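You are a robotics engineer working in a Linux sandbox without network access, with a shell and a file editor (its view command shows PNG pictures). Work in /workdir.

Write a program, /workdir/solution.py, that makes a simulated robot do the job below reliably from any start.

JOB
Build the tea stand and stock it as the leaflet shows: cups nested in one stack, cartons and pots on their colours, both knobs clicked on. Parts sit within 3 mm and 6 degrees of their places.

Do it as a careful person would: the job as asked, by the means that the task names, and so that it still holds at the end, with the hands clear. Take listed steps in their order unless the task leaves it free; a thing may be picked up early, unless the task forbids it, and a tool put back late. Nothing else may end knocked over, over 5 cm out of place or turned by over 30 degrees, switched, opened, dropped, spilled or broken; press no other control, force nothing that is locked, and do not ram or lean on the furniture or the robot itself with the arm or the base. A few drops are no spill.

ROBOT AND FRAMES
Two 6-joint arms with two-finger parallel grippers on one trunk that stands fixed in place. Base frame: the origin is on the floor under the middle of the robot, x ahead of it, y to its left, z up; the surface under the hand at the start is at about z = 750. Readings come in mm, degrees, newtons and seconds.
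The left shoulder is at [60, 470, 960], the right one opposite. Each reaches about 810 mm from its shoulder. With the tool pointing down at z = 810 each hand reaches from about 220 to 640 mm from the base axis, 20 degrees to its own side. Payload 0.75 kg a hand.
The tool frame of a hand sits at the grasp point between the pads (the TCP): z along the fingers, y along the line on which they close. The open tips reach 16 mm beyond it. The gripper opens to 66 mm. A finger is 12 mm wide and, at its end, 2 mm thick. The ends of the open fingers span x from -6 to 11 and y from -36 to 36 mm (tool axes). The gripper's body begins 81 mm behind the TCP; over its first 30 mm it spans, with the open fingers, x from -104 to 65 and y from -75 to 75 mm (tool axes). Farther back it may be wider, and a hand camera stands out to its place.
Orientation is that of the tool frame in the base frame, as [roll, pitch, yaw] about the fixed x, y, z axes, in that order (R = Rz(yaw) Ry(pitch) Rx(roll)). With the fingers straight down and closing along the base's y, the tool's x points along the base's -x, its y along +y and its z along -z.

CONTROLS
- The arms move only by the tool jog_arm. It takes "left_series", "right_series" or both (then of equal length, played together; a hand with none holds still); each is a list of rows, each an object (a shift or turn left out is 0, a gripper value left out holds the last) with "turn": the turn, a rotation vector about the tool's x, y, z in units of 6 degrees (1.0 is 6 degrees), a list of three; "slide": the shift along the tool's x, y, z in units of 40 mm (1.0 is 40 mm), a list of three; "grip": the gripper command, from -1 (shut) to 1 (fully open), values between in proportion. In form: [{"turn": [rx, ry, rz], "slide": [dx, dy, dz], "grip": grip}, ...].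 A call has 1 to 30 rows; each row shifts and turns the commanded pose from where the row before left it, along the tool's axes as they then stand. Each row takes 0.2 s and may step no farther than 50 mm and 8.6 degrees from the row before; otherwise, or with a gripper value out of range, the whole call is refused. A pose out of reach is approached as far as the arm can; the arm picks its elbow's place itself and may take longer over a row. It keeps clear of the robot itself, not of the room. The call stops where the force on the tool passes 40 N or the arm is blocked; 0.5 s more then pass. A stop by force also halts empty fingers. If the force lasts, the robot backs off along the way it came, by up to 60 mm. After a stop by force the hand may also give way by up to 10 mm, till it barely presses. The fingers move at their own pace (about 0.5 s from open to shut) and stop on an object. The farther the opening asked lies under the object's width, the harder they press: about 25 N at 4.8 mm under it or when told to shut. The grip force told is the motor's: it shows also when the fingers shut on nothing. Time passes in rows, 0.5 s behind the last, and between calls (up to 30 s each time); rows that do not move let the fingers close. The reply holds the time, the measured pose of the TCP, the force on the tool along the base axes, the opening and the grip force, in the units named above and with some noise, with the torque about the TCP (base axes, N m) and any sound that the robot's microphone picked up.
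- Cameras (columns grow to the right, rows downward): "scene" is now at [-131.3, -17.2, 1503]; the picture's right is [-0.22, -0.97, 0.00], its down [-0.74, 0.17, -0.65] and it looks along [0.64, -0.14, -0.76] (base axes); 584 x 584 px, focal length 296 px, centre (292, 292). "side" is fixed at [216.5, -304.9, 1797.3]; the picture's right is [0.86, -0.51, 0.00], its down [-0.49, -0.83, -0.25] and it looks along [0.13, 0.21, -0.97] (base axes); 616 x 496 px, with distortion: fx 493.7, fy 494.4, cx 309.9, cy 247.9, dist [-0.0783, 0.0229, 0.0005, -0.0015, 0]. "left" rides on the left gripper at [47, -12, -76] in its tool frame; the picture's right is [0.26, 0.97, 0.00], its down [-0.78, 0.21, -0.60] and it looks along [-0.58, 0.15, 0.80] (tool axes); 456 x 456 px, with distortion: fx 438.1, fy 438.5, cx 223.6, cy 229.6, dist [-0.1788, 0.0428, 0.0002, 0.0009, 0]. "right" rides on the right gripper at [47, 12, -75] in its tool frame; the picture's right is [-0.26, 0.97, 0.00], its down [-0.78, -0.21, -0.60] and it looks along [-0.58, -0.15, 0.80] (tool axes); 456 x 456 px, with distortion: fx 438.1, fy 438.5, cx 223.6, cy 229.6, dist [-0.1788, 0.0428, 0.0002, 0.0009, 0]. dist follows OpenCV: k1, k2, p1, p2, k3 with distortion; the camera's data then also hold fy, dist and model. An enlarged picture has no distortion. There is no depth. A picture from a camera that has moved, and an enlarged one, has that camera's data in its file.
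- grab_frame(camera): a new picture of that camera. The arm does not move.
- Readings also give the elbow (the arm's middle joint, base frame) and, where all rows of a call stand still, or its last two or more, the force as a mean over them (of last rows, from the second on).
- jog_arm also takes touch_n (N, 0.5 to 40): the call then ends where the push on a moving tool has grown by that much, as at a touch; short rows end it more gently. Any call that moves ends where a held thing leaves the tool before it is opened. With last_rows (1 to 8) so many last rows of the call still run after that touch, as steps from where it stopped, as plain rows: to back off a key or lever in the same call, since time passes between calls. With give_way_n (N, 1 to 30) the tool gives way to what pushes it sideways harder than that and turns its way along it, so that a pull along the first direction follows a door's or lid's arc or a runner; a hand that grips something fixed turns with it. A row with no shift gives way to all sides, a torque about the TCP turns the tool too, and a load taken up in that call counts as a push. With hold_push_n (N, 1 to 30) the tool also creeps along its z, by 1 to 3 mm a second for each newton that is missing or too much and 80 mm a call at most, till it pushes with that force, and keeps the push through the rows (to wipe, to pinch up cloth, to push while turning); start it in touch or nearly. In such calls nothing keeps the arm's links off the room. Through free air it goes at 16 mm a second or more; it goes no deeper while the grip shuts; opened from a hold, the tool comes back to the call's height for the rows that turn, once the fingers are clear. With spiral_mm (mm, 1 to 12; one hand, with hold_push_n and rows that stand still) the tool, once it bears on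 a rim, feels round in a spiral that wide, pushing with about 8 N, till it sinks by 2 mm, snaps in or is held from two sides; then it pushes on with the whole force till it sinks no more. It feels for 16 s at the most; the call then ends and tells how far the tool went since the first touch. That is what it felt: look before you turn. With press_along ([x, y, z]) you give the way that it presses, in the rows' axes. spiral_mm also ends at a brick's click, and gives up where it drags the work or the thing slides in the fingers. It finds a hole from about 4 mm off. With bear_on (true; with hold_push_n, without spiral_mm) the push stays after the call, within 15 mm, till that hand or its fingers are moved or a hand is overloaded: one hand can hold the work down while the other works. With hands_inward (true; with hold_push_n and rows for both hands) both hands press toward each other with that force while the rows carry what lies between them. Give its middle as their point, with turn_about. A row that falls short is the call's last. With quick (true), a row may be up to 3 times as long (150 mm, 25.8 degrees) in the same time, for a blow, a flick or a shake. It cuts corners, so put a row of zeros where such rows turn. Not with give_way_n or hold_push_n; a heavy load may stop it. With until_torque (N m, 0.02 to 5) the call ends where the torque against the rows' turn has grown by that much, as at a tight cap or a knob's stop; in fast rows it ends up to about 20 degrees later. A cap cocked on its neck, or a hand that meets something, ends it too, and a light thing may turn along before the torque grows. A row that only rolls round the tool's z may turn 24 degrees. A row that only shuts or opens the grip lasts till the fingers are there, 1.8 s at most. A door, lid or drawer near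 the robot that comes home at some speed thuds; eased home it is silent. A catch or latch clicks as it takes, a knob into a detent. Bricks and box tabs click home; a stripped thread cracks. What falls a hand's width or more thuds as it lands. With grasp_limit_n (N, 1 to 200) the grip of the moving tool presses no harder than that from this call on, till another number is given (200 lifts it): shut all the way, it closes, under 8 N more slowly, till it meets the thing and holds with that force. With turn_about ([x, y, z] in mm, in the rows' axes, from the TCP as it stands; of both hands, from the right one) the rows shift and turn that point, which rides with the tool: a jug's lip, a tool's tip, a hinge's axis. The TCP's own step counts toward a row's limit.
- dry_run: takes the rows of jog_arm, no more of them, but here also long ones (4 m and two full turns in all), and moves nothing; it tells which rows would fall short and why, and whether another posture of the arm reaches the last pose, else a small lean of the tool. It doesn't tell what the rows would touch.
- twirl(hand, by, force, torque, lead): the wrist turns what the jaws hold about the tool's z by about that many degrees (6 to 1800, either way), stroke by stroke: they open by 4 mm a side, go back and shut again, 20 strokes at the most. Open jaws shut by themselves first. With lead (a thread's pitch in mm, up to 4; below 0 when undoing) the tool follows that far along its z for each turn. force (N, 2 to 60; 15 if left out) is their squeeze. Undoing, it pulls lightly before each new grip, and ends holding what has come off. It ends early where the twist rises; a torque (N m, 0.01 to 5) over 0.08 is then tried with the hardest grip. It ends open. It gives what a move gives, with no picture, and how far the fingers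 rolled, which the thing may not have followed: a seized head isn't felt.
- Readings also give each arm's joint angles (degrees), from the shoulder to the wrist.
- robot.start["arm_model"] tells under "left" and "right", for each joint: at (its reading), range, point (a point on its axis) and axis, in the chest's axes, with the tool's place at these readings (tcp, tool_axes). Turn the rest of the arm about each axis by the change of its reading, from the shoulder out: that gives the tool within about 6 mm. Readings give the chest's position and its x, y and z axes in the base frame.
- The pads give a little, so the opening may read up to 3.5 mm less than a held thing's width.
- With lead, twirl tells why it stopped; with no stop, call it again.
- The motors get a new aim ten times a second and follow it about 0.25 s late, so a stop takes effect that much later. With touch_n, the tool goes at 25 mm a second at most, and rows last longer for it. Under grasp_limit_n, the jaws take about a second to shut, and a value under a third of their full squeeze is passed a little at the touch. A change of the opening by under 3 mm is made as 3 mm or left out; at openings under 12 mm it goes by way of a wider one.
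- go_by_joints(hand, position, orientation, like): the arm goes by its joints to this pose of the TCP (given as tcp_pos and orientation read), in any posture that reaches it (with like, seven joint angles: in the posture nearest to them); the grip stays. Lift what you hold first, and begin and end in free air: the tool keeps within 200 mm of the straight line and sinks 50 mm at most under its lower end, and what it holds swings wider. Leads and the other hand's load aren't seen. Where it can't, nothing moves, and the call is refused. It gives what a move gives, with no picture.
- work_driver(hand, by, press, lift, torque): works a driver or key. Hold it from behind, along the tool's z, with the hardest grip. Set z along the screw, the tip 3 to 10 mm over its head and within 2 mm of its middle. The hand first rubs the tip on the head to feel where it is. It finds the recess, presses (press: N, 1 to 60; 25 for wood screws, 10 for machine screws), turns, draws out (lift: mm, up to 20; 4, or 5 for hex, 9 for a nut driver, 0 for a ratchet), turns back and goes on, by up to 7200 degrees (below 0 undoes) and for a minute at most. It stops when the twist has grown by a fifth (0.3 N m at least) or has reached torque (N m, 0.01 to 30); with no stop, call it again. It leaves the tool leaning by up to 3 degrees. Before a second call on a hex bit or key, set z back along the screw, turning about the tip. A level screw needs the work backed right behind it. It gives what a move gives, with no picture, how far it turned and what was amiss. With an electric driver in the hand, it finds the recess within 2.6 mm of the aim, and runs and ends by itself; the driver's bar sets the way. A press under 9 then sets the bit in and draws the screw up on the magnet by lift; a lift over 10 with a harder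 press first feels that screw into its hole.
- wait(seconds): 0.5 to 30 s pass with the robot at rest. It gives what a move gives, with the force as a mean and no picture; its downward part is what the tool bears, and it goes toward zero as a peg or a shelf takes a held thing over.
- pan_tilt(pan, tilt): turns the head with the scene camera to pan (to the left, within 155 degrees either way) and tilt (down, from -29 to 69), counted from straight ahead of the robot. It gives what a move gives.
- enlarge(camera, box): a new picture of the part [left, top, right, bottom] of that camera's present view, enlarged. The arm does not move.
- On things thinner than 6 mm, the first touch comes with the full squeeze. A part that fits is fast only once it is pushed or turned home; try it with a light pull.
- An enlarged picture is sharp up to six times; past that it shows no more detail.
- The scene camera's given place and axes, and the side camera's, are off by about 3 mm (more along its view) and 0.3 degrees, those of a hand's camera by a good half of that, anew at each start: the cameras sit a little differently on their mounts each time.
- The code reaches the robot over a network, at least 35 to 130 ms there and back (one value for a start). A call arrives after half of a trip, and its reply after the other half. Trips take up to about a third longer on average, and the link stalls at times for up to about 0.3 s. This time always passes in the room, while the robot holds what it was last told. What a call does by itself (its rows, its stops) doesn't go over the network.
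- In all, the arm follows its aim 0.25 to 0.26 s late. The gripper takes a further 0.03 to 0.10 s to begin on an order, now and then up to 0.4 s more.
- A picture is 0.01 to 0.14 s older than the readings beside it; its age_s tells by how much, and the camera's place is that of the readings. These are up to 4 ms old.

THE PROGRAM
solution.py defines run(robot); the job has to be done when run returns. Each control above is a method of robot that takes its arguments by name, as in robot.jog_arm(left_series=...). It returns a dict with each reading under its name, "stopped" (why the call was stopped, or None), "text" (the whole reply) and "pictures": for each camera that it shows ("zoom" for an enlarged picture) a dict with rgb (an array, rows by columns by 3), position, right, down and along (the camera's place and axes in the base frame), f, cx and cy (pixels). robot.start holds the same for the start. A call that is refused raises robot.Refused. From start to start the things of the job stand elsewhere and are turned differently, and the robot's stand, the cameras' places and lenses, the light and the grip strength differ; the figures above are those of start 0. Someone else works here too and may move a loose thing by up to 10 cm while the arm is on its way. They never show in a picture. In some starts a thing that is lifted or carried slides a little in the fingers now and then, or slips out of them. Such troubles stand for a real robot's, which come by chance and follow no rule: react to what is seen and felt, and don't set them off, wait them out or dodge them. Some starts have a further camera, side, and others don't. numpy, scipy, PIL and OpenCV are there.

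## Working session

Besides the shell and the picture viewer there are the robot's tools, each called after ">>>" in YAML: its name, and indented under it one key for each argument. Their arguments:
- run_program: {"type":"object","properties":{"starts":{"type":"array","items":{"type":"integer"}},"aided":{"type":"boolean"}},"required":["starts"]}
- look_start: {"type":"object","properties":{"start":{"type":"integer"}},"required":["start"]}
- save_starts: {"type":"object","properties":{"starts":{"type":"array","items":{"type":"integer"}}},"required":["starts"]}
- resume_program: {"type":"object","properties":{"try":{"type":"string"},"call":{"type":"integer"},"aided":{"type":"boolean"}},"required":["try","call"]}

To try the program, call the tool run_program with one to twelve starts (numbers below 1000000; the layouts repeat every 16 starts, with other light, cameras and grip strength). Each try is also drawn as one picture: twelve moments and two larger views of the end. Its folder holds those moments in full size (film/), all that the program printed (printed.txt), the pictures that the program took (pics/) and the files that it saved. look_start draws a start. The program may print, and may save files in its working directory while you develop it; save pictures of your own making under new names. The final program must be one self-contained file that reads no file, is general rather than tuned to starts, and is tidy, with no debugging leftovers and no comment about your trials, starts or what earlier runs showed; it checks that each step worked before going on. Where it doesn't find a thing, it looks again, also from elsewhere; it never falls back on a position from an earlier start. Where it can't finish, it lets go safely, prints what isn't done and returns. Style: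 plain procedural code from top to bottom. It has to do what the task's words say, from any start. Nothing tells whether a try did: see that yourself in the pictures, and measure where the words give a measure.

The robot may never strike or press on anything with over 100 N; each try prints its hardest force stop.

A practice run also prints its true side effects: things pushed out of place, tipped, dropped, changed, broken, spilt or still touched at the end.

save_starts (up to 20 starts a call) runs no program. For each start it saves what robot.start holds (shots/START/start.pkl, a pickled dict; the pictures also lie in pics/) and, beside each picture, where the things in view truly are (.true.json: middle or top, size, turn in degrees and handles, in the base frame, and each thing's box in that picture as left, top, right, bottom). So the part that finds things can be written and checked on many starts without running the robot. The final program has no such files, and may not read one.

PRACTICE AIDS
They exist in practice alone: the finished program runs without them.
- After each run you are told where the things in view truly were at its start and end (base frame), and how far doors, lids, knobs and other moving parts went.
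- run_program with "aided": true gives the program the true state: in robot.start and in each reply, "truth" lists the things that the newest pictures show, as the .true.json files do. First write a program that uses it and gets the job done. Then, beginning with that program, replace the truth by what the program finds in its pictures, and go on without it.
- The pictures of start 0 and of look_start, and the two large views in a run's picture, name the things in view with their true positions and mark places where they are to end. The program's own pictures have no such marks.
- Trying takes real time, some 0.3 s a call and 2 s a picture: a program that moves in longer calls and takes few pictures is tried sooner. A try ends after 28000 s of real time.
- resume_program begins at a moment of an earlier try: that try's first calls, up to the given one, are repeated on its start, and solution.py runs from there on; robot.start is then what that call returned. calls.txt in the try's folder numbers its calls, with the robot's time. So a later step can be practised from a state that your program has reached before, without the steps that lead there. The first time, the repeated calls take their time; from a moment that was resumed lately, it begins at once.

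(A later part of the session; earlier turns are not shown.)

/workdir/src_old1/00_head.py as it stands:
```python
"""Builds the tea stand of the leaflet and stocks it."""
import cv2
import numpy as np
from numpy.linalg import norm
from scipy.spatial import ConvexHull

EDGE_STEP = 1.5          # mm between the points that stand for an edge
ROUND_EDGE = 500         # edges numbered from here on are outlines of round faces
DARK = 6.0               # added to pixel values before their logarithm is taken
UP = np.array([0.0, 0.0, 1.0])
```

>>> resume_program:
  try: "018_start0"
  call: 71

```text
start 0: the program ran to its end; ended at 265 s after 151 calls; force stops 0; side effects: caddy wall1 is still touched; picture: runs/020_start0/film.png
truly, at the start (base frame, mm): stand base middle [467.0, -141.0, 768.0], turned -91.0 degrees; long wall middle [374.0, -139.0, 783.0], turned -91.0 degrees; long wall middle [321.0, -139.0, 783.0], turned -91.0 degrees; short divider middle [515.0, -347.0, 788.0], turned -91.0 degrees; short divider middle [514.0, -387.0, 788.0], turned -91.0 degrees; tall end panel middle [514.0, -427.0, 833.0], turned -91.0 degrees; tall end panel middle [513.0, -467.0, 833.0], turned -91.0 degrees; top rail middle [570.0, -142.0, 776.0], turned -91.0 degrees; small tea cup middle [321.0, 199.0, 786.0], turned -145.0 degrees; small tea cup middle [441.0, 175.0, 786.0], turned -91.0 degrees; small tea cup middle [548.0, 196.0, 786.0], turned 22.0 degrees; small tea cup middle [355.0, 57.0, 786.0], turned 1.0 degrees; small tea cup middle [429.0, 82.0, 786.0], turned -91.0 degrees; tea carton middle [392.0, -405.0, 794.0], turned -91.0 degrees; tea carton middle [391.0, -465.0, 794.0], turned -91.0 degrees; tea carton middle [410.0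, -345.0, 794.0], turned 149.0 degrees
truly, at the end (base frame, mm): stand base middle [457.0, -148.0, 768.0], turned -91.0 degrees; long wall middle [505.0, -148.0, 834.0], turned 90.0 degrees; long wall middle [321.0, -139.0, 783.0], turned -91.0 degrees; short divider middle [515.0, -346.0, 788.0], turned -91.0 degrees; short divider middle [514.0, -386.0, 788.0], turned -91.0 degrees; tall end panel middle [514.0, -426.0, 833.0], turned -91.0 degrees; tall end panel middle [513.0, -466.0, 833.0], turned -91.0 degrees; top rail middle [570.0, -142.0, 776.0], turned -91.0 degrees; small tea cup middle [321.0, 199.0, 786.0], turned -145.0 degrees; small tea cup middle [441.0, 175.0, 786.0], turned -91.0 degrees; small tea cup middle [548.0, 196.0, 786.0], turned 22.0 degrees; small tea cup middle [355.0, 57.0, 786.0], turned 1.0 degrees; small tea cup middle [429.0, 82.0, 786.0], turned -91.0 degrees; tea carton middle [392.0, -405.0, 794.0], turned -91.0 degrees; tea carton middle [391.0, -465.0, 794.0], turned -91.0 degrees; tea carton middle [410.0, -345.0, 794.0], turned 149.0 degrees
```

```bash
cd /workdir && grep -v ' look ' runs/020_start0/log.txt | cut -c1-170
```

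```text
[88 t135 c2] touch False [ 0.94 -2.83  7.69 -1.91 -1.05  0.34] off [9.2 2.  9.5] [12.3, 7.5, 7.0]
[89 t138 c2]  wiggled [-1.17  3.63  7.9  -0.82 -0.3   0.35] off [3.6 0.6 1.3] [-5.7, -4.9, 0.9]
[90 t141 c2]  wiggled [-0.18  3.58  7.83 -1.02 -0.41  0.35] off [3.5 1.5 0.9] [-1.4, -0.6, 1.8]
[91 t145 c2]  wiggled [-0.4   5.83  8.02 -0.82 -0.3   0.44] off [1.4 1.4 1.2] [-9.0, -6.3, 1.5]
[98 t148 c3] END w False [-0.04  2.17  7.79 -1.25 -0.14  0.19] off [ 4.9  1.6 16.2] [-2.3, -2.0, 13.6]
[98 t148 c3] base [-0.07 -0.03  0.   -0.02  0.    0.  ]
[110 t158 c5] touch False [ 1.28  2.04  8.13 -0.59 -1.25  0.53] off [-3.1  2.9  0.7] [-9.9, -5.7, 0.9]
[111 t161 c5]  wiggled [ 1.13 -0.04  0.82 -0.4  -1.13  0.62] off [-0.9  2.8 -6.3] [-3.2, -1.6, -2.3]
[120 t166 c6] END w True [ 0.49 -1.39 -0.13 -1.   -0.14  0.23] off [1.  2.4 2.8] [0.8, 1.4, 4.8]
[120 t166 c6] base [ 0.8   0.53  0.08 -0.04 -0.04  0.21]
[133 t177 c7] touch False [-1.09 -2.32  7.21 -1.3  -0.97 -0.67] off [4.4 1.  1.3] [9.6, 7.7, 6.1]
[134 t180 c7]  wiggled [-0.64 -0.59  7.44 -1.38 -1.08 -0.97] off [2.6 1.4 1.2] [2.3, 1.4, 3.5]
[135 t183 c7]  wiggled [-1.03  1.93  0.68 -0.89 -0.65 -0.76] off [ 0.5  1.4 -5.7] [-2.4, -1.2, -1.7]
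[141 t185 c9] END w True [-2.04 -0.53 -0.96 -1.27  0.45 -0.53] off [1.6 0.5 1. ] [2.7, 2.9, 2.2]
[141 t185 c9] base [ 1.67 -1.5   0.04 -0.03  0.11  0.21]
[158 t200 c10] touch False [  3.6   -5.9    7.24 -14.33  -2.57   0.22] off [5.6 3.3 8.1] [7.8, 5.4, 7.3]
[159 t202 c10]  pushed [  0.26  -0.85   7.3  -14.23  -2.47   0.33] off [5.6 5.1 3.1] [10.2, 7.6, 2.1]
[162 t202 c12]  seen [ -2.    -0.71   7.82 -14.65  -0.23   0.5 ] off [6.1 3.3 3.2] [10.2, 7.6, 2.1]
[163 t207 c12]  upright [-3.78  5.76  0.51  1.19  0.71  0.07] off [-1.6  0.8  0.4] [-12.7, -8.4, -0.2]
[169 t209 c15] END t True [-4.96  4.71  0.62  1.17  0.29 -0.54] off [-0.3 -0.6  1.3] [-15.0, -9.5, 2.8]
[169 t209 c15] base [ 1.43 -1.34 -0.01 -0.02  0.08  0.21]
[184 t224 c16] touch False [  4.34  -4.67   8.21 -14.38  -2.79   0.74] off [ 6.9  3.  10. ] [5.0, 2.8, 9.5]
[185 t226 c16]  pushed [  0.47   1.43   8.03 -14.18  -2.67   0.77] off [6.  4.2 2.9] [8.6, 6.5, 1.6]
[188 t226 c20]  seen [ -1.95   0.78   8.25 -14.31  -0.24   0.91] off [6.9 2.4 3. ] [8.6, 6.5, 1.6]
[189 t232 c20]  upright [-1.47  5.44  8.06  0.21  0.15 -0.07] off [0.3 1.5 7.2] [-12.3, -8.1, 7.0]
[194 t234 c23] END t False [-2.22  3.    7.87 -0.09 -0.   -0.14] off [ 2.8  0.9 15.1] [-10.2, -6.2, 12.1]
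[194 t234 c23] base [ 1.32 -1.4  -0.02 -0.01  0.1   0.18]
[209 t250 c25] touch False [  2.9   -4.77   8.49 -13.12  -1.81  -0.46] off [2.1 2.7 5.7] [-1.4, -1.1, 5.1]
[210 t252 c25]  pushed [  0.6   -1.63   8.21 -13.5   -2.14  -0.45] off [3.7 5.1 2.6] [10.1, 8.1, 2.1]
[213 t252 c28]  seen [ -1.77  -2.4    8.16 -13.79   0.05  -0.66] off [4.2 3.7 2.7] [10.1, 8.1, 2.1]
[214 t258 c28]  upright [-1.76 -0.4   7.87  0.04  0.21  0.29] off [0.1 2.2 6.8] [-12.2, -6.9, 5.9]
[219 t259 c31] END t False [-1.97 -2.44  7.74  0.13  0.04 -0.07] off [ 2.8  1.9 14.6] [-7.2, -4.4, 11.1]
[219 t259 c31] base [ 1.3  -1.24 -0.02  0.02  0.1   0.13]
```

```bash
cd /workdir; ls; wc -l src/*.py; cat src/00_head.py src/10_geometry.py src/20_parts.py
```

```text
dev.py
mont.py
pics
runs
shots
solution.py
src
src_old1
start0
tmp
   34 src/00_head.py
  217 src/10_geometry.py
  114 src/20_parts.py
  316 src/30_vision.py
  135 src/40_arm.py
  124 src/45_path.py
  213 src/50_look.py
  139 src/60_plan.py
  133 src/70_handle.py
   56 src/80_job.py
   58 src/base0.py
   40 src/e1.py
   47 src/e2.py
   29 src/e3.py
   15 src/e4.py
   37 src/e5.py
   21 src/e6.py
   31 src/e7.py
   67 src/wrap.py
 1826 total
"""Builds the tea stand of the leaflet and stocks it."""
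import itertools

import cv2
import numpy as np
from numpy.linalg import norm
from scipy.spatial import ConvexHull

EDGE_STEP = 1.5          # mm between the points that stand for an edge
ROUND_EDGE = 500         # edges numbered from here on are outlines of round faces
DARK = 6.0               # added to pixel values before their logarithm is taken
CELL = 4                 # pixels along the side of a cell in the search for things
DEBUG = False
UP = np.array([0.0, 0.0, 1.0])
SAG = 3.0                # mm that the tool hangs below its aim
TOOL_PLAY = np.array([0.35, 0.35, 0.35, 0.1, 0.1, 0.1])       # what the arm's model leaves unexplained
LOW_JOINTS = np.array([-160, -85, 19, -165, 14, -166])
HIGH_JOINTS = np.array([160, 78, 150, 165, 120, 166])
RELIEF_CORNER, RELIEF_PITCH, RELIEF_CELLS = np.array([100.0, -800.0]), 1.5, (600, 1068)
MARGINS = np.array([1.5, 4.5, 9.0, 18.0])
SAFE_HEIGHT = 25.0       # mm that the hand and its load keep above all things on their way
PAD = np.array([2.5, 0.0, 8.0])                        # the middle of the pads' ends, in the tool's axes
HOVER = {"wall": 35, "panel": 45, "white": 55, "black": 55}     # mm above its grasp at which the hand looks, if not 30
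RELEASE = 10.0           # mm by which the fingers open to let go
FREE_SLACK = 7.0         # mm that the tool stays above its aim, at the most, when it comes down freely
SQUEEZE = {"cup": 4, "green": 10, "red": 10, "yellow": 10}      # N, for things that give in a full grip
SURVEY_LOOKS = (((250, -120, 400), (80, 0, 20)), ((100, -260, 350), (40, -70, 20)), ((330, -60, 420), (260, -30, 0)))

STATE = {"covariance": np.zeros((0, 0))}     # also the robot, its last reply and the scene camera
FRAMES = []                                  # every pose that is estimated
ARMS = {}
THINGS = {}


# ---------------------------------------------------------------- poses (4 x 4 matrices; mm and degrees)

def pose(position=(0, 0, 0), rotation=None):
    T = np.eye(4)
    T[:3, 3] = position
    if rotation is not None:
        T[:3, :3] = rotation
    return T


def turn(vector):
    """Rotation matrix of a rotation vector."""
    return cv2.Rodrigues(np.radians(np.asarray(vector, float)))[0]


def turn_vector(R):
    sine = np.array([R[2, 1] - R[1, 2], R[0, 2] - R[2, 0], R[1, 0] - R[0, 1]]) / 2
    size, cosine = norm(sine), (np.trace(R) - 1) / 2
    if size < 1e-4:
        return np.degrees(sine if cosine > 0 else cv2.Rodrigues(np.ascontiguousarray(R))[0].ravel())
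    return np.degrees(sine / size * np.arctan2(size, cosine))


def step(change):
    """Pose of six numbers: a shift and a rotation vector."""
    return pose(change[:3], turn(change[3:]))


def difference(A, B):
    """The six numbers that lead from pose A to pose B, in A's axes."""
    D = inverse(A) @ B
    return np.r_[D[:3, 3], turn_vector(D[:3, :3])]


def inverse(T):
    return pose(-T[:3, :3].T @ T[:3, 3], T[:3, :3].T)


def apply(T, points):
    return np.asarray(points, float) @ T[:3, :3].T + T[:3, 3]


def flat(x, y, z, yaw=0.0):
    return pose((x, y, z), turn((0, 0, yaw)))


def shifted(T, by):
    return pose(T[:3, 3] + by, T[:3, :3])


def unit(v):
    v = np.asarray(v, float)
    return v / np.maximum(norm(v, axis=-1, keepdims=True), 1e-12)


def yaw_of(T):
    return np.degrees(np.arctan2(T[1, 0], T[0, 0]))


def tilt_of(T):
    return np.degrees(np.arccos(np.clip(T[2, 2], -1, 1)))


def nearest_rotation(axes):
    u, _, v = np.linalg.svd(np.array(axes, float).T)
    return u @ v


def tool_pose(position, along, x_toward):
    z = unit(along)
    x = unit(np.asarray(x_toward, float) - z * np.dot(x_toward, z))
    return pose(position, np.c_[x, np.cross(z, x), z])


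# ---------------------------------------------------------------- convex solids, from which all shapes are made

def hull(corners, colour=None, lines=(), holes=()):
    """A convex solid. One without a colour only hides what is behind it."""
    corners = np.asarray(corners, float)
    planes = np.unique(np.round(ConvexHull(corners).equations, 5), axis=0)
    return dict(normals=planes[:, :3], offsets=-planes[:, 3], cone=None, corners=corners,
                colour=colour, lines=list(lines), rings=[], holes=list(holes))


def prism(outline, y0, y1, colour=None, holes=()):
    """A convex outline in x and z, drawn out along y."""
    front, back = ([(x, y, z) for x, z in outline] for y in (y0, y1))
    lines = list(zip(front, back)) + [(side[i - 1], side[i]) for side in (front, back) for i in range(len(side))]
    return hull(front + back, colour, lines, holes)


def block(x, y, z, colour=None, holes=()):
    return prism([(x[0], z[0]), (x[1], z[0]), (x[1], z[1]), (x[0], z[1])], y[0], y[1], colour, holes)


def drum(x, y, z, radii, colour=None, holes=()):
    """An upright cylinder or cone, with one radius for each of its two heights."""
    slope = (radii[1] - radii[0]) / (z[1] - z[0])
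    corners = [(x + r * np.cos(a), y + r * np.sin(a), h) for r, h in zip(radii, z) for a in np.arange(12) * np.pi / 6]
    return dict(normals=np.array([[0, 0, -1.0], [0, 0, 1.0]]), offsets=np.array([-z[0], z[1]], float),
                cone=(x, y, radii[0] - slope * z[0], slope), corners=np.array(corners), colour=colour,
                lines=[], rings=[(x, y, h, r) for h, r in zip(z, radii)], holes=list(holes))


def shape(solids):
    """Several solids as one body, with points along all their edges."""
    points, tangents, edges = [np.zeros((0, 3))], [np.zeros((0, 3))], [np.zeros(0, int)]
    for piece in [p for s in solids for p in [s] + s["holes"] if p["colour"] is not None]:
        for a, b in piece["lines"]:
            span = np.subtract(b, a)
            count = int(norm(span) / EDGE_STEP)
            if count > 1:
                points.append(a + np.outer((np.arange(count) + 0.5) / count, span))
                tangents.append(np.tile(unit(span), (count, 1)))
                edges.append(np.full(count, len(edges)))
        for x, y, z, r in piece["rings"]:
            a = np.linspace(0, 2 * np.pi, 4 * int(np.pi * r / EDGE_STEP / 2), endpoint=False)
            points.append(np.c_[x + r * np.cos(a), y + r * np.sin(a), z + 0 * a])
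            tangents.append(np.c_[-np.sin(a), np.cos(a), 0 * a])
            edges.append(np.full(len(a), len(edges)))
    corners = np.vstack([s["corners"] for s in solids])
    low, high = corners.min(0), corners.max(0)
    return dict(solids=solids, points=np.vstack(points), tangents=np.vstack(tangents), edges=np.concatenate(edges),
                corners=corners, low=low, high=high, middle=(low + high) / 2, radius=norm(high - low) / 2 + 2)


def crossing(solid, origin, rays):
    """Where rays enter and leave a convex solid, and by which faces (-1: the round one)."""
    rate = solid["normals"] @ rays.T
    rate[rate == 0] = 1e-12
    t = (solid["offsets"] - solid["normals"] @ origin)[:, None] / rate
    entering, leaving = np.where(rate < 0, t, -np.inf), np.where(rate > 0, t, np.inf)
    face_in, face_out = entering.argmax(0), leaving.argmin(0)
    t_in, t_out = entering.max(0), leaving.min(0)
    if solid["cone"]:
        x, y, radius, slope = solid["cone"]
        start = np.array([origin[0] - x, origin[1] - y, radius + slope * origin[2]])
        way, sign = rays * (1, 1, slope), np.array([1, 1, -1])
        a, b, c = way ** 2 @ sign + 1e-12, way @ (start * sign), start ** 2 @ sign
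        root = np.sqrt(np.maximum(b * b - a * c, 0))
        first, second = (-b - root) / a, (-b + root) / a
        first = np.where((a < 0) & (way[:, 2] < 0), -np.inf, np.where(b * b < a * c, np.inf, first))
        second = np.where((a < 0) & (way[:, 2] > 0), np.inf, second)
        face_in, face_out = np.where(first > t_in, -1, face_in), np.where(second < t_out, -1, face_out)
        t_in, t_out = np.maximum(t_in, first), np.minimum(t_out, second)
    return t_in, t_out, face_in, face_out


def face_normals(solid, faces, points):
    normals = solid["normals"][faces]
    if solid["cone"]:
        x, y, _, slope = solid["cone"]
        around = unit(np.c_[unit(points[:, :2] - (x, y)), np.full(len(points), -slope)])
        normals = np.where(faces[:, None] < 0, around, normals)
    return normals


def cast(bodies, origin, rays):
    """Distance, body and expected log colour that each unit ray meets. Bodies are (shape, pose) pairs."""
    depth, owner = np.full(len(rays), 1e5), np.full(len(rays), -1)
    colour = np.full((len(rays), 3), np.nan)
    for index, (body, T) in enumerate(bodies):
        centre = apply(T, body["middle"]) - origin
        near = np.flatnonzero(centre @ centre - (rays @ centre) ** 2 < body["radius"] ** 2)
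        if not len(near):
            continue
        start, ways = (origin - T[:3, 3]) @ T[:3, :3], rays[near] @ T[:3, :3]
        for solid in body["solids"]:
            t, t_out, face, _ = crossing(solid, start, ways)
            hit = np.flatnonzero((t < t_out) & (t > 0) & (t < depth[near]))
            if not len(hit):
                continue
            t, t_out, way = t[hit], t_out[hit], ways[hit]
            normal = face_normals(solid, face[hit], start + t[:, None] * way)
            paint = np.tile(np.array(solid["colour"] or (np.nan,) * 3, float), (len(hit), 1))
            for hole in solid["holes"]:
                h_in, h_out, _, h_face = crossing(hole, start, way)
                inside = np.flatnonzero((h_in < t + 0.02) & (t < h_out))
                if len(inside):
                    t[inside] = h_out[inside]
                    normal[inside] = -face_normals(hole, h_face[inside], start + t[inside, None] * way[inside])
                    paint[inside] = hole["colour"] or np.nan
            seen = (t < t_out - 0.02) & (t < depth[near[hit]])
            where = near[hit[seen]]
            depth[where], owner[where] = t[seen], index
            colour[where] = np.log(paint[seen] * (0.62 + 0.38 * normal[seen] @ T[2, :3])[:, None] + DARK)
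    return depth, owner, colour


def distance_to(body, T, points):
    """How far the points are from a body, at least; below zero inside. Holes count as filled."""
    local = (points - T[:3, 3]) @ T[:3, :3]
    best = np.full(len(points), np.inf)
    for solid in body["solids"]:
        beyond = (solid["normals"] @ local.T - solid["offsets"][:, None]).max(0)
        if solid["cone"]:
            x, y, radius, slope = solid["cone"]
            beyond = np.maximum(beyond, np.hypot(local[:, 0] - x, local[:, 1] - y) - radius - slope * local[:, 2])
        best = np.minimum(best, beyond)
    return best



def skin(body, pitch=6.0):
    """Points all over the surface of a body, by which it is tested against others."""
    if "skin" not in body:
        points = []
        for solid in body["solids"]:
            for a, b, c in solid["corners"][ConvexHull(solid["corners"]).simplices]:
                count = int(max(norm(b - a), norm(c - a), norm(c - b)) / (0.6 * pitch)) + 1
                u, v = np.array(np.triu_indices(count + 1)) / count
                points.append(a + np.outer(u, b - a) + np.outer(1 - v, c - a))
        points = np.vstack(points)
        first = np.unique(np.round(points / pitch), axis=0, return_index=True)[1]
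        body["skin"] = np.vstack([body["corners"], points[first]])
    return body["skin"]

# ---------------------------------------------------------------- the kit (origin at the foot, x along the long side)

WALNUT, BIRCH, TEAL, OAK = (74, 51, 35), (106, 90, 58), (38, 59, 60), (101, 93, 69)
GROOVE, RECESS, CUP_BROWN, CUP_WHITE, FINGER_GREY = (32, 20, 12), (53, 37, 26), (54, 38, 23), (135, 135, 128), (17, 17, 18)
PAINT = {"green": (37, 82, 47), "red": (98, 38, 33), "yellow": (127, 105, 29), "white": (120, 122, 120), "black": (22, 25, 27)}
TRAY_Z, TABLE_Z = 755.0, 750.0
DECK, GROOVE_DEPTH, RECESS_DEPTH = 26.0, 8.0, 8.0
WALL_Y, DIVIDER_X, PANEL_X, CUP_X = 42.0, 45.0, 135.0, -90.0
CARTONS, POTS = ("green", "red", "yellow"), ("white", "black")
POCKET_X = {"green": -27.0, "red": 0.0, "yellow": 27.0, "white": 69.6, "black": 110.6}


def base_shape():
    floor = DECK - RECESS_DEPTH
    holes = [block((-150.5, 150.5), (y - 3.25, y + 3.25), (DECK - GROOVE_DEPTH, DECK), GROOVE) for y in (-WALL_Y, WALL_Y)]
    holes.append(drum(CUP_X, 0, (floor, DECK), (24.75, 24.75), RECESS))
    marks = []
    for colour, x in POCKET_X.items():
        if colour in POTS:
            holes.append(drum(x, 0, (floor, DECK), (17.75, 17.75), RECESS))
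        else:
            holes.append(block((x - 11.75, x + 11.75), (-28.75, 28.75), (floor, DECK), RECESS))
        radius = 12 if colour in POTS else 9
        marks.append(drum(x, 0, (floor, floor + 0.3), (radius, radius), PAINT[colour]))
    return shape([block((-160, 160), (-60, 60), (12, DECK), WALNUT, holes), block((-158, 158), (-56, 56), (0, 12))] + marks)


def wall_shape():
    ends = [-150] + [x + side * 3.3 for x in (-PANEL_X, -DIVIDER_X, DIVIDER_X, PANEL_X) for side in (-1, 1)] + [150]
    teeth = [prism([(a, 36), (b, 36), (b, 54), (b - 2, 56), (a + 2, 56), (a, 54)], -3, 3, BIRCH)
             for a, b in zip(ends[::2], ends[1::2])]
    return shape([block((-150, 150), (-3, 3), (0, 36), BIRCH)] + teeth)


def cross_plate(half_outline, more=()):
    """A plate with two slots from below, which straddle the long walls."""
    outline = half_outline + [(-x, z) for x, z in half_outline[::-1]]
    ends = [-58, -WALL_Y - 3.3, -WALL_Y + 3.3, WALL_Y - 3.3, WALL_Y + 3.3, 58]
    legs = [prism([(a + 1.5, 0), (b - 1.5, 0), (b, 1.5), (b, 24.5), (a, 24.5), (a, 1.5)], -3, 3, BIRCH)
            for a, b in zip(ends[::2], ends[1::2])]
    return shape([prism([(-58, 24.5), (58, 24.5)] + outline, -3, 3, BIRCH)] + legs + list(more))


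def tray_shape():
    """The tray with its holders, the table and the leaflet, seen from where the base lies when it is delivered."""
    solids = [block((-368, 368), (-185, 125), (-5, 0), TEAL), block((-650, 650), (-215, 520), (-30, -5), OAK)]
    solids += [block((x - 8, x + 8), (y - 8.5, y + 8.5), (0, 10)) for x in (-110, 110) for y in (-93, -146)]
    solids += [block((x - 9.5, x + 9.5), (21, 81), (0, 12)) for x in (205, 245, 285, 325)]
    solids += [block((x - 4, x + 4), (88, 118), (0, 16)) for x in (-90, 90)]
    solids += [block((x - 4, x + 4), (-190, 130), (-5, 5)) for x in (-368, 368)]
    solids += [block((-372, 372), (y - 4, y + 4), (-5, 5)) for y in (-186, 126)]
    solids.append(hull([(x, y, z) for x in (-245, 195) for y, z in ((195, -5), (400, -5), (335, 265))]))
    for solid in solids:
        solid["lines"] = []
    return shape(solids)


SHAPES = {
    "base": base_shape(),
    "wall": wall_shape(),
    "tray": tray_shape(),
    "divider": cross_plate([(58, 60), (52, 66)]),
    "panel": cross_plate([(58, 60), (20, 131), (14, 135)], [drum(0, 0, (135, 157), (3, 3), WALNUT)]),
    "rail": shape([block((-155, 155), (-12, 12), (0, 10), WALNUT,
                         [drum(x, 0, (0, 10), (4, 4), GROOVE) for x in (-PANEL_X, PANEL_X)])]),
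    "cup": shape([drum(0, 0, (0, 60), (22.5, 29.6), CUP_BROWN, [drum(0, 0, (4, 60), (22.5, 28.9))]),
                  drum(0, 0, (60, 61.8), (30.7, 30.7), CUP_WHITE, [drum(0, 0, (60, 61.8), (28.9, 28.9))])]),
    "knob": shape([drum(0, 0, (0, 15.5), (9.9, 9.9), PAINT["red"]), drum(0, 0, (15.5, 20), (9.9, 7), PAINT["red"])]),
}
for name in CARTONS:
    SHAPES[name] = shape([block((-28, 28), (-11, 11), (0, 78), PAINT[name])])
for name in POTS:
    SHAPES[name] = shape([drum(0, 0, (0, 70), (17, 17), PAINT[name], [drum(0, 0, (3, 70), (15.3, 15.3))]),
                          drum(0, 0, (70, 100), (13.5, 16))])
for name, body in SHAPES.items():
    body["round"] = name in ("cup", "knob") + POTS
    body["height"] = 70 if name in POTS else body["high"][2]
    body["colours"] = [solid["colour"] for solid in body["solids"] if solid["colour"]]
SHAPES["black"]["colours"] += [(22, 33, 33), (62, 50, 32)]       # the tray mirrored in it, and its stirrers

# Each part by name, with its kind and, if it comes in a holder, its place on the tray.
PARTS = [("base", "base", None), ("near wall", "wall", flat(0, -145.7, 0)), ("far wall", "wall", flat(0, -92.8, 0)),
         ("first divider", "divider", flat(205.5, 51.1, 0, 90)), ("second divider", "divider", flat(245.5, 51.1, 0, 90)),
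         ("first panel", "panel", flat(285.5, 51.1, 0, 90)), ("second panel", "panel", flat(325.5, 51.1, 0, 90)),
         ("rail", "rail", flat(0, 103, 16))]
PARTS += [(colour + " carton", colour, None) for colour in CARTONS]
PARTS += [("cup %d" % number, "cup", None) for number in range(1, 6)]
PARTS += [(colour + " pot", colour, None) for colour in POTS]
PARTS += [("knob %d" % number, "knob", None) for number in (1, 2)]


def finger_shape(side):
    """A finger, from its inner face at the tip. Only the edges that the hand's camera sees are marked."""
    def section(z, x, y):
        return [(a, side * b, z) for a in x for b in y]

    tip, waist = section(15.27, (-1.67, 8.08), (0, 2.5)), section(-20.7, (-14.47, 15.42), (3.53, 17.68))
    lines = [(tip[0], waist[0]), (tip[3], waist[3]), (tip[0], tip[2])]
    return shape([hull(tip + waist, FINGER_GREY, lines),
                  hull(waist + section(-60, (-28, 29), (5, 30)) + section(-75, (-20, 20), (5, 28)))])


def palm_shape(side):
    """The gripper behind its fingers, with the cameras on it and the wrist."""
    rail = [(x, y, z) for z in (-72, -103) for sx in (-1, 1) for sy in (-1, 1) for x, y in ((33 * sx, 45 * sy), (20 * sx, 76 * sy))]
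    return shape([hull(rail), block((33, 68), sorted((-side * 2, -side * 22)), (-100, -74)),
                  block((-107, -33), (-26, 26), (-140, -92)), block((-33, 33), (-33, 33), (-225, -103))])


FINGER_SHAPES = [finger_shape(side) for side in (1, -1)]
FOREARM = shape([block((-25, 25), (-48, 48), (-70, 22)), block((-26, 26), (-30, 30), (-320, -70))])
UPPER_ARM = shape([block((-70, 35), (-55, 55), (-40, 330))])
```

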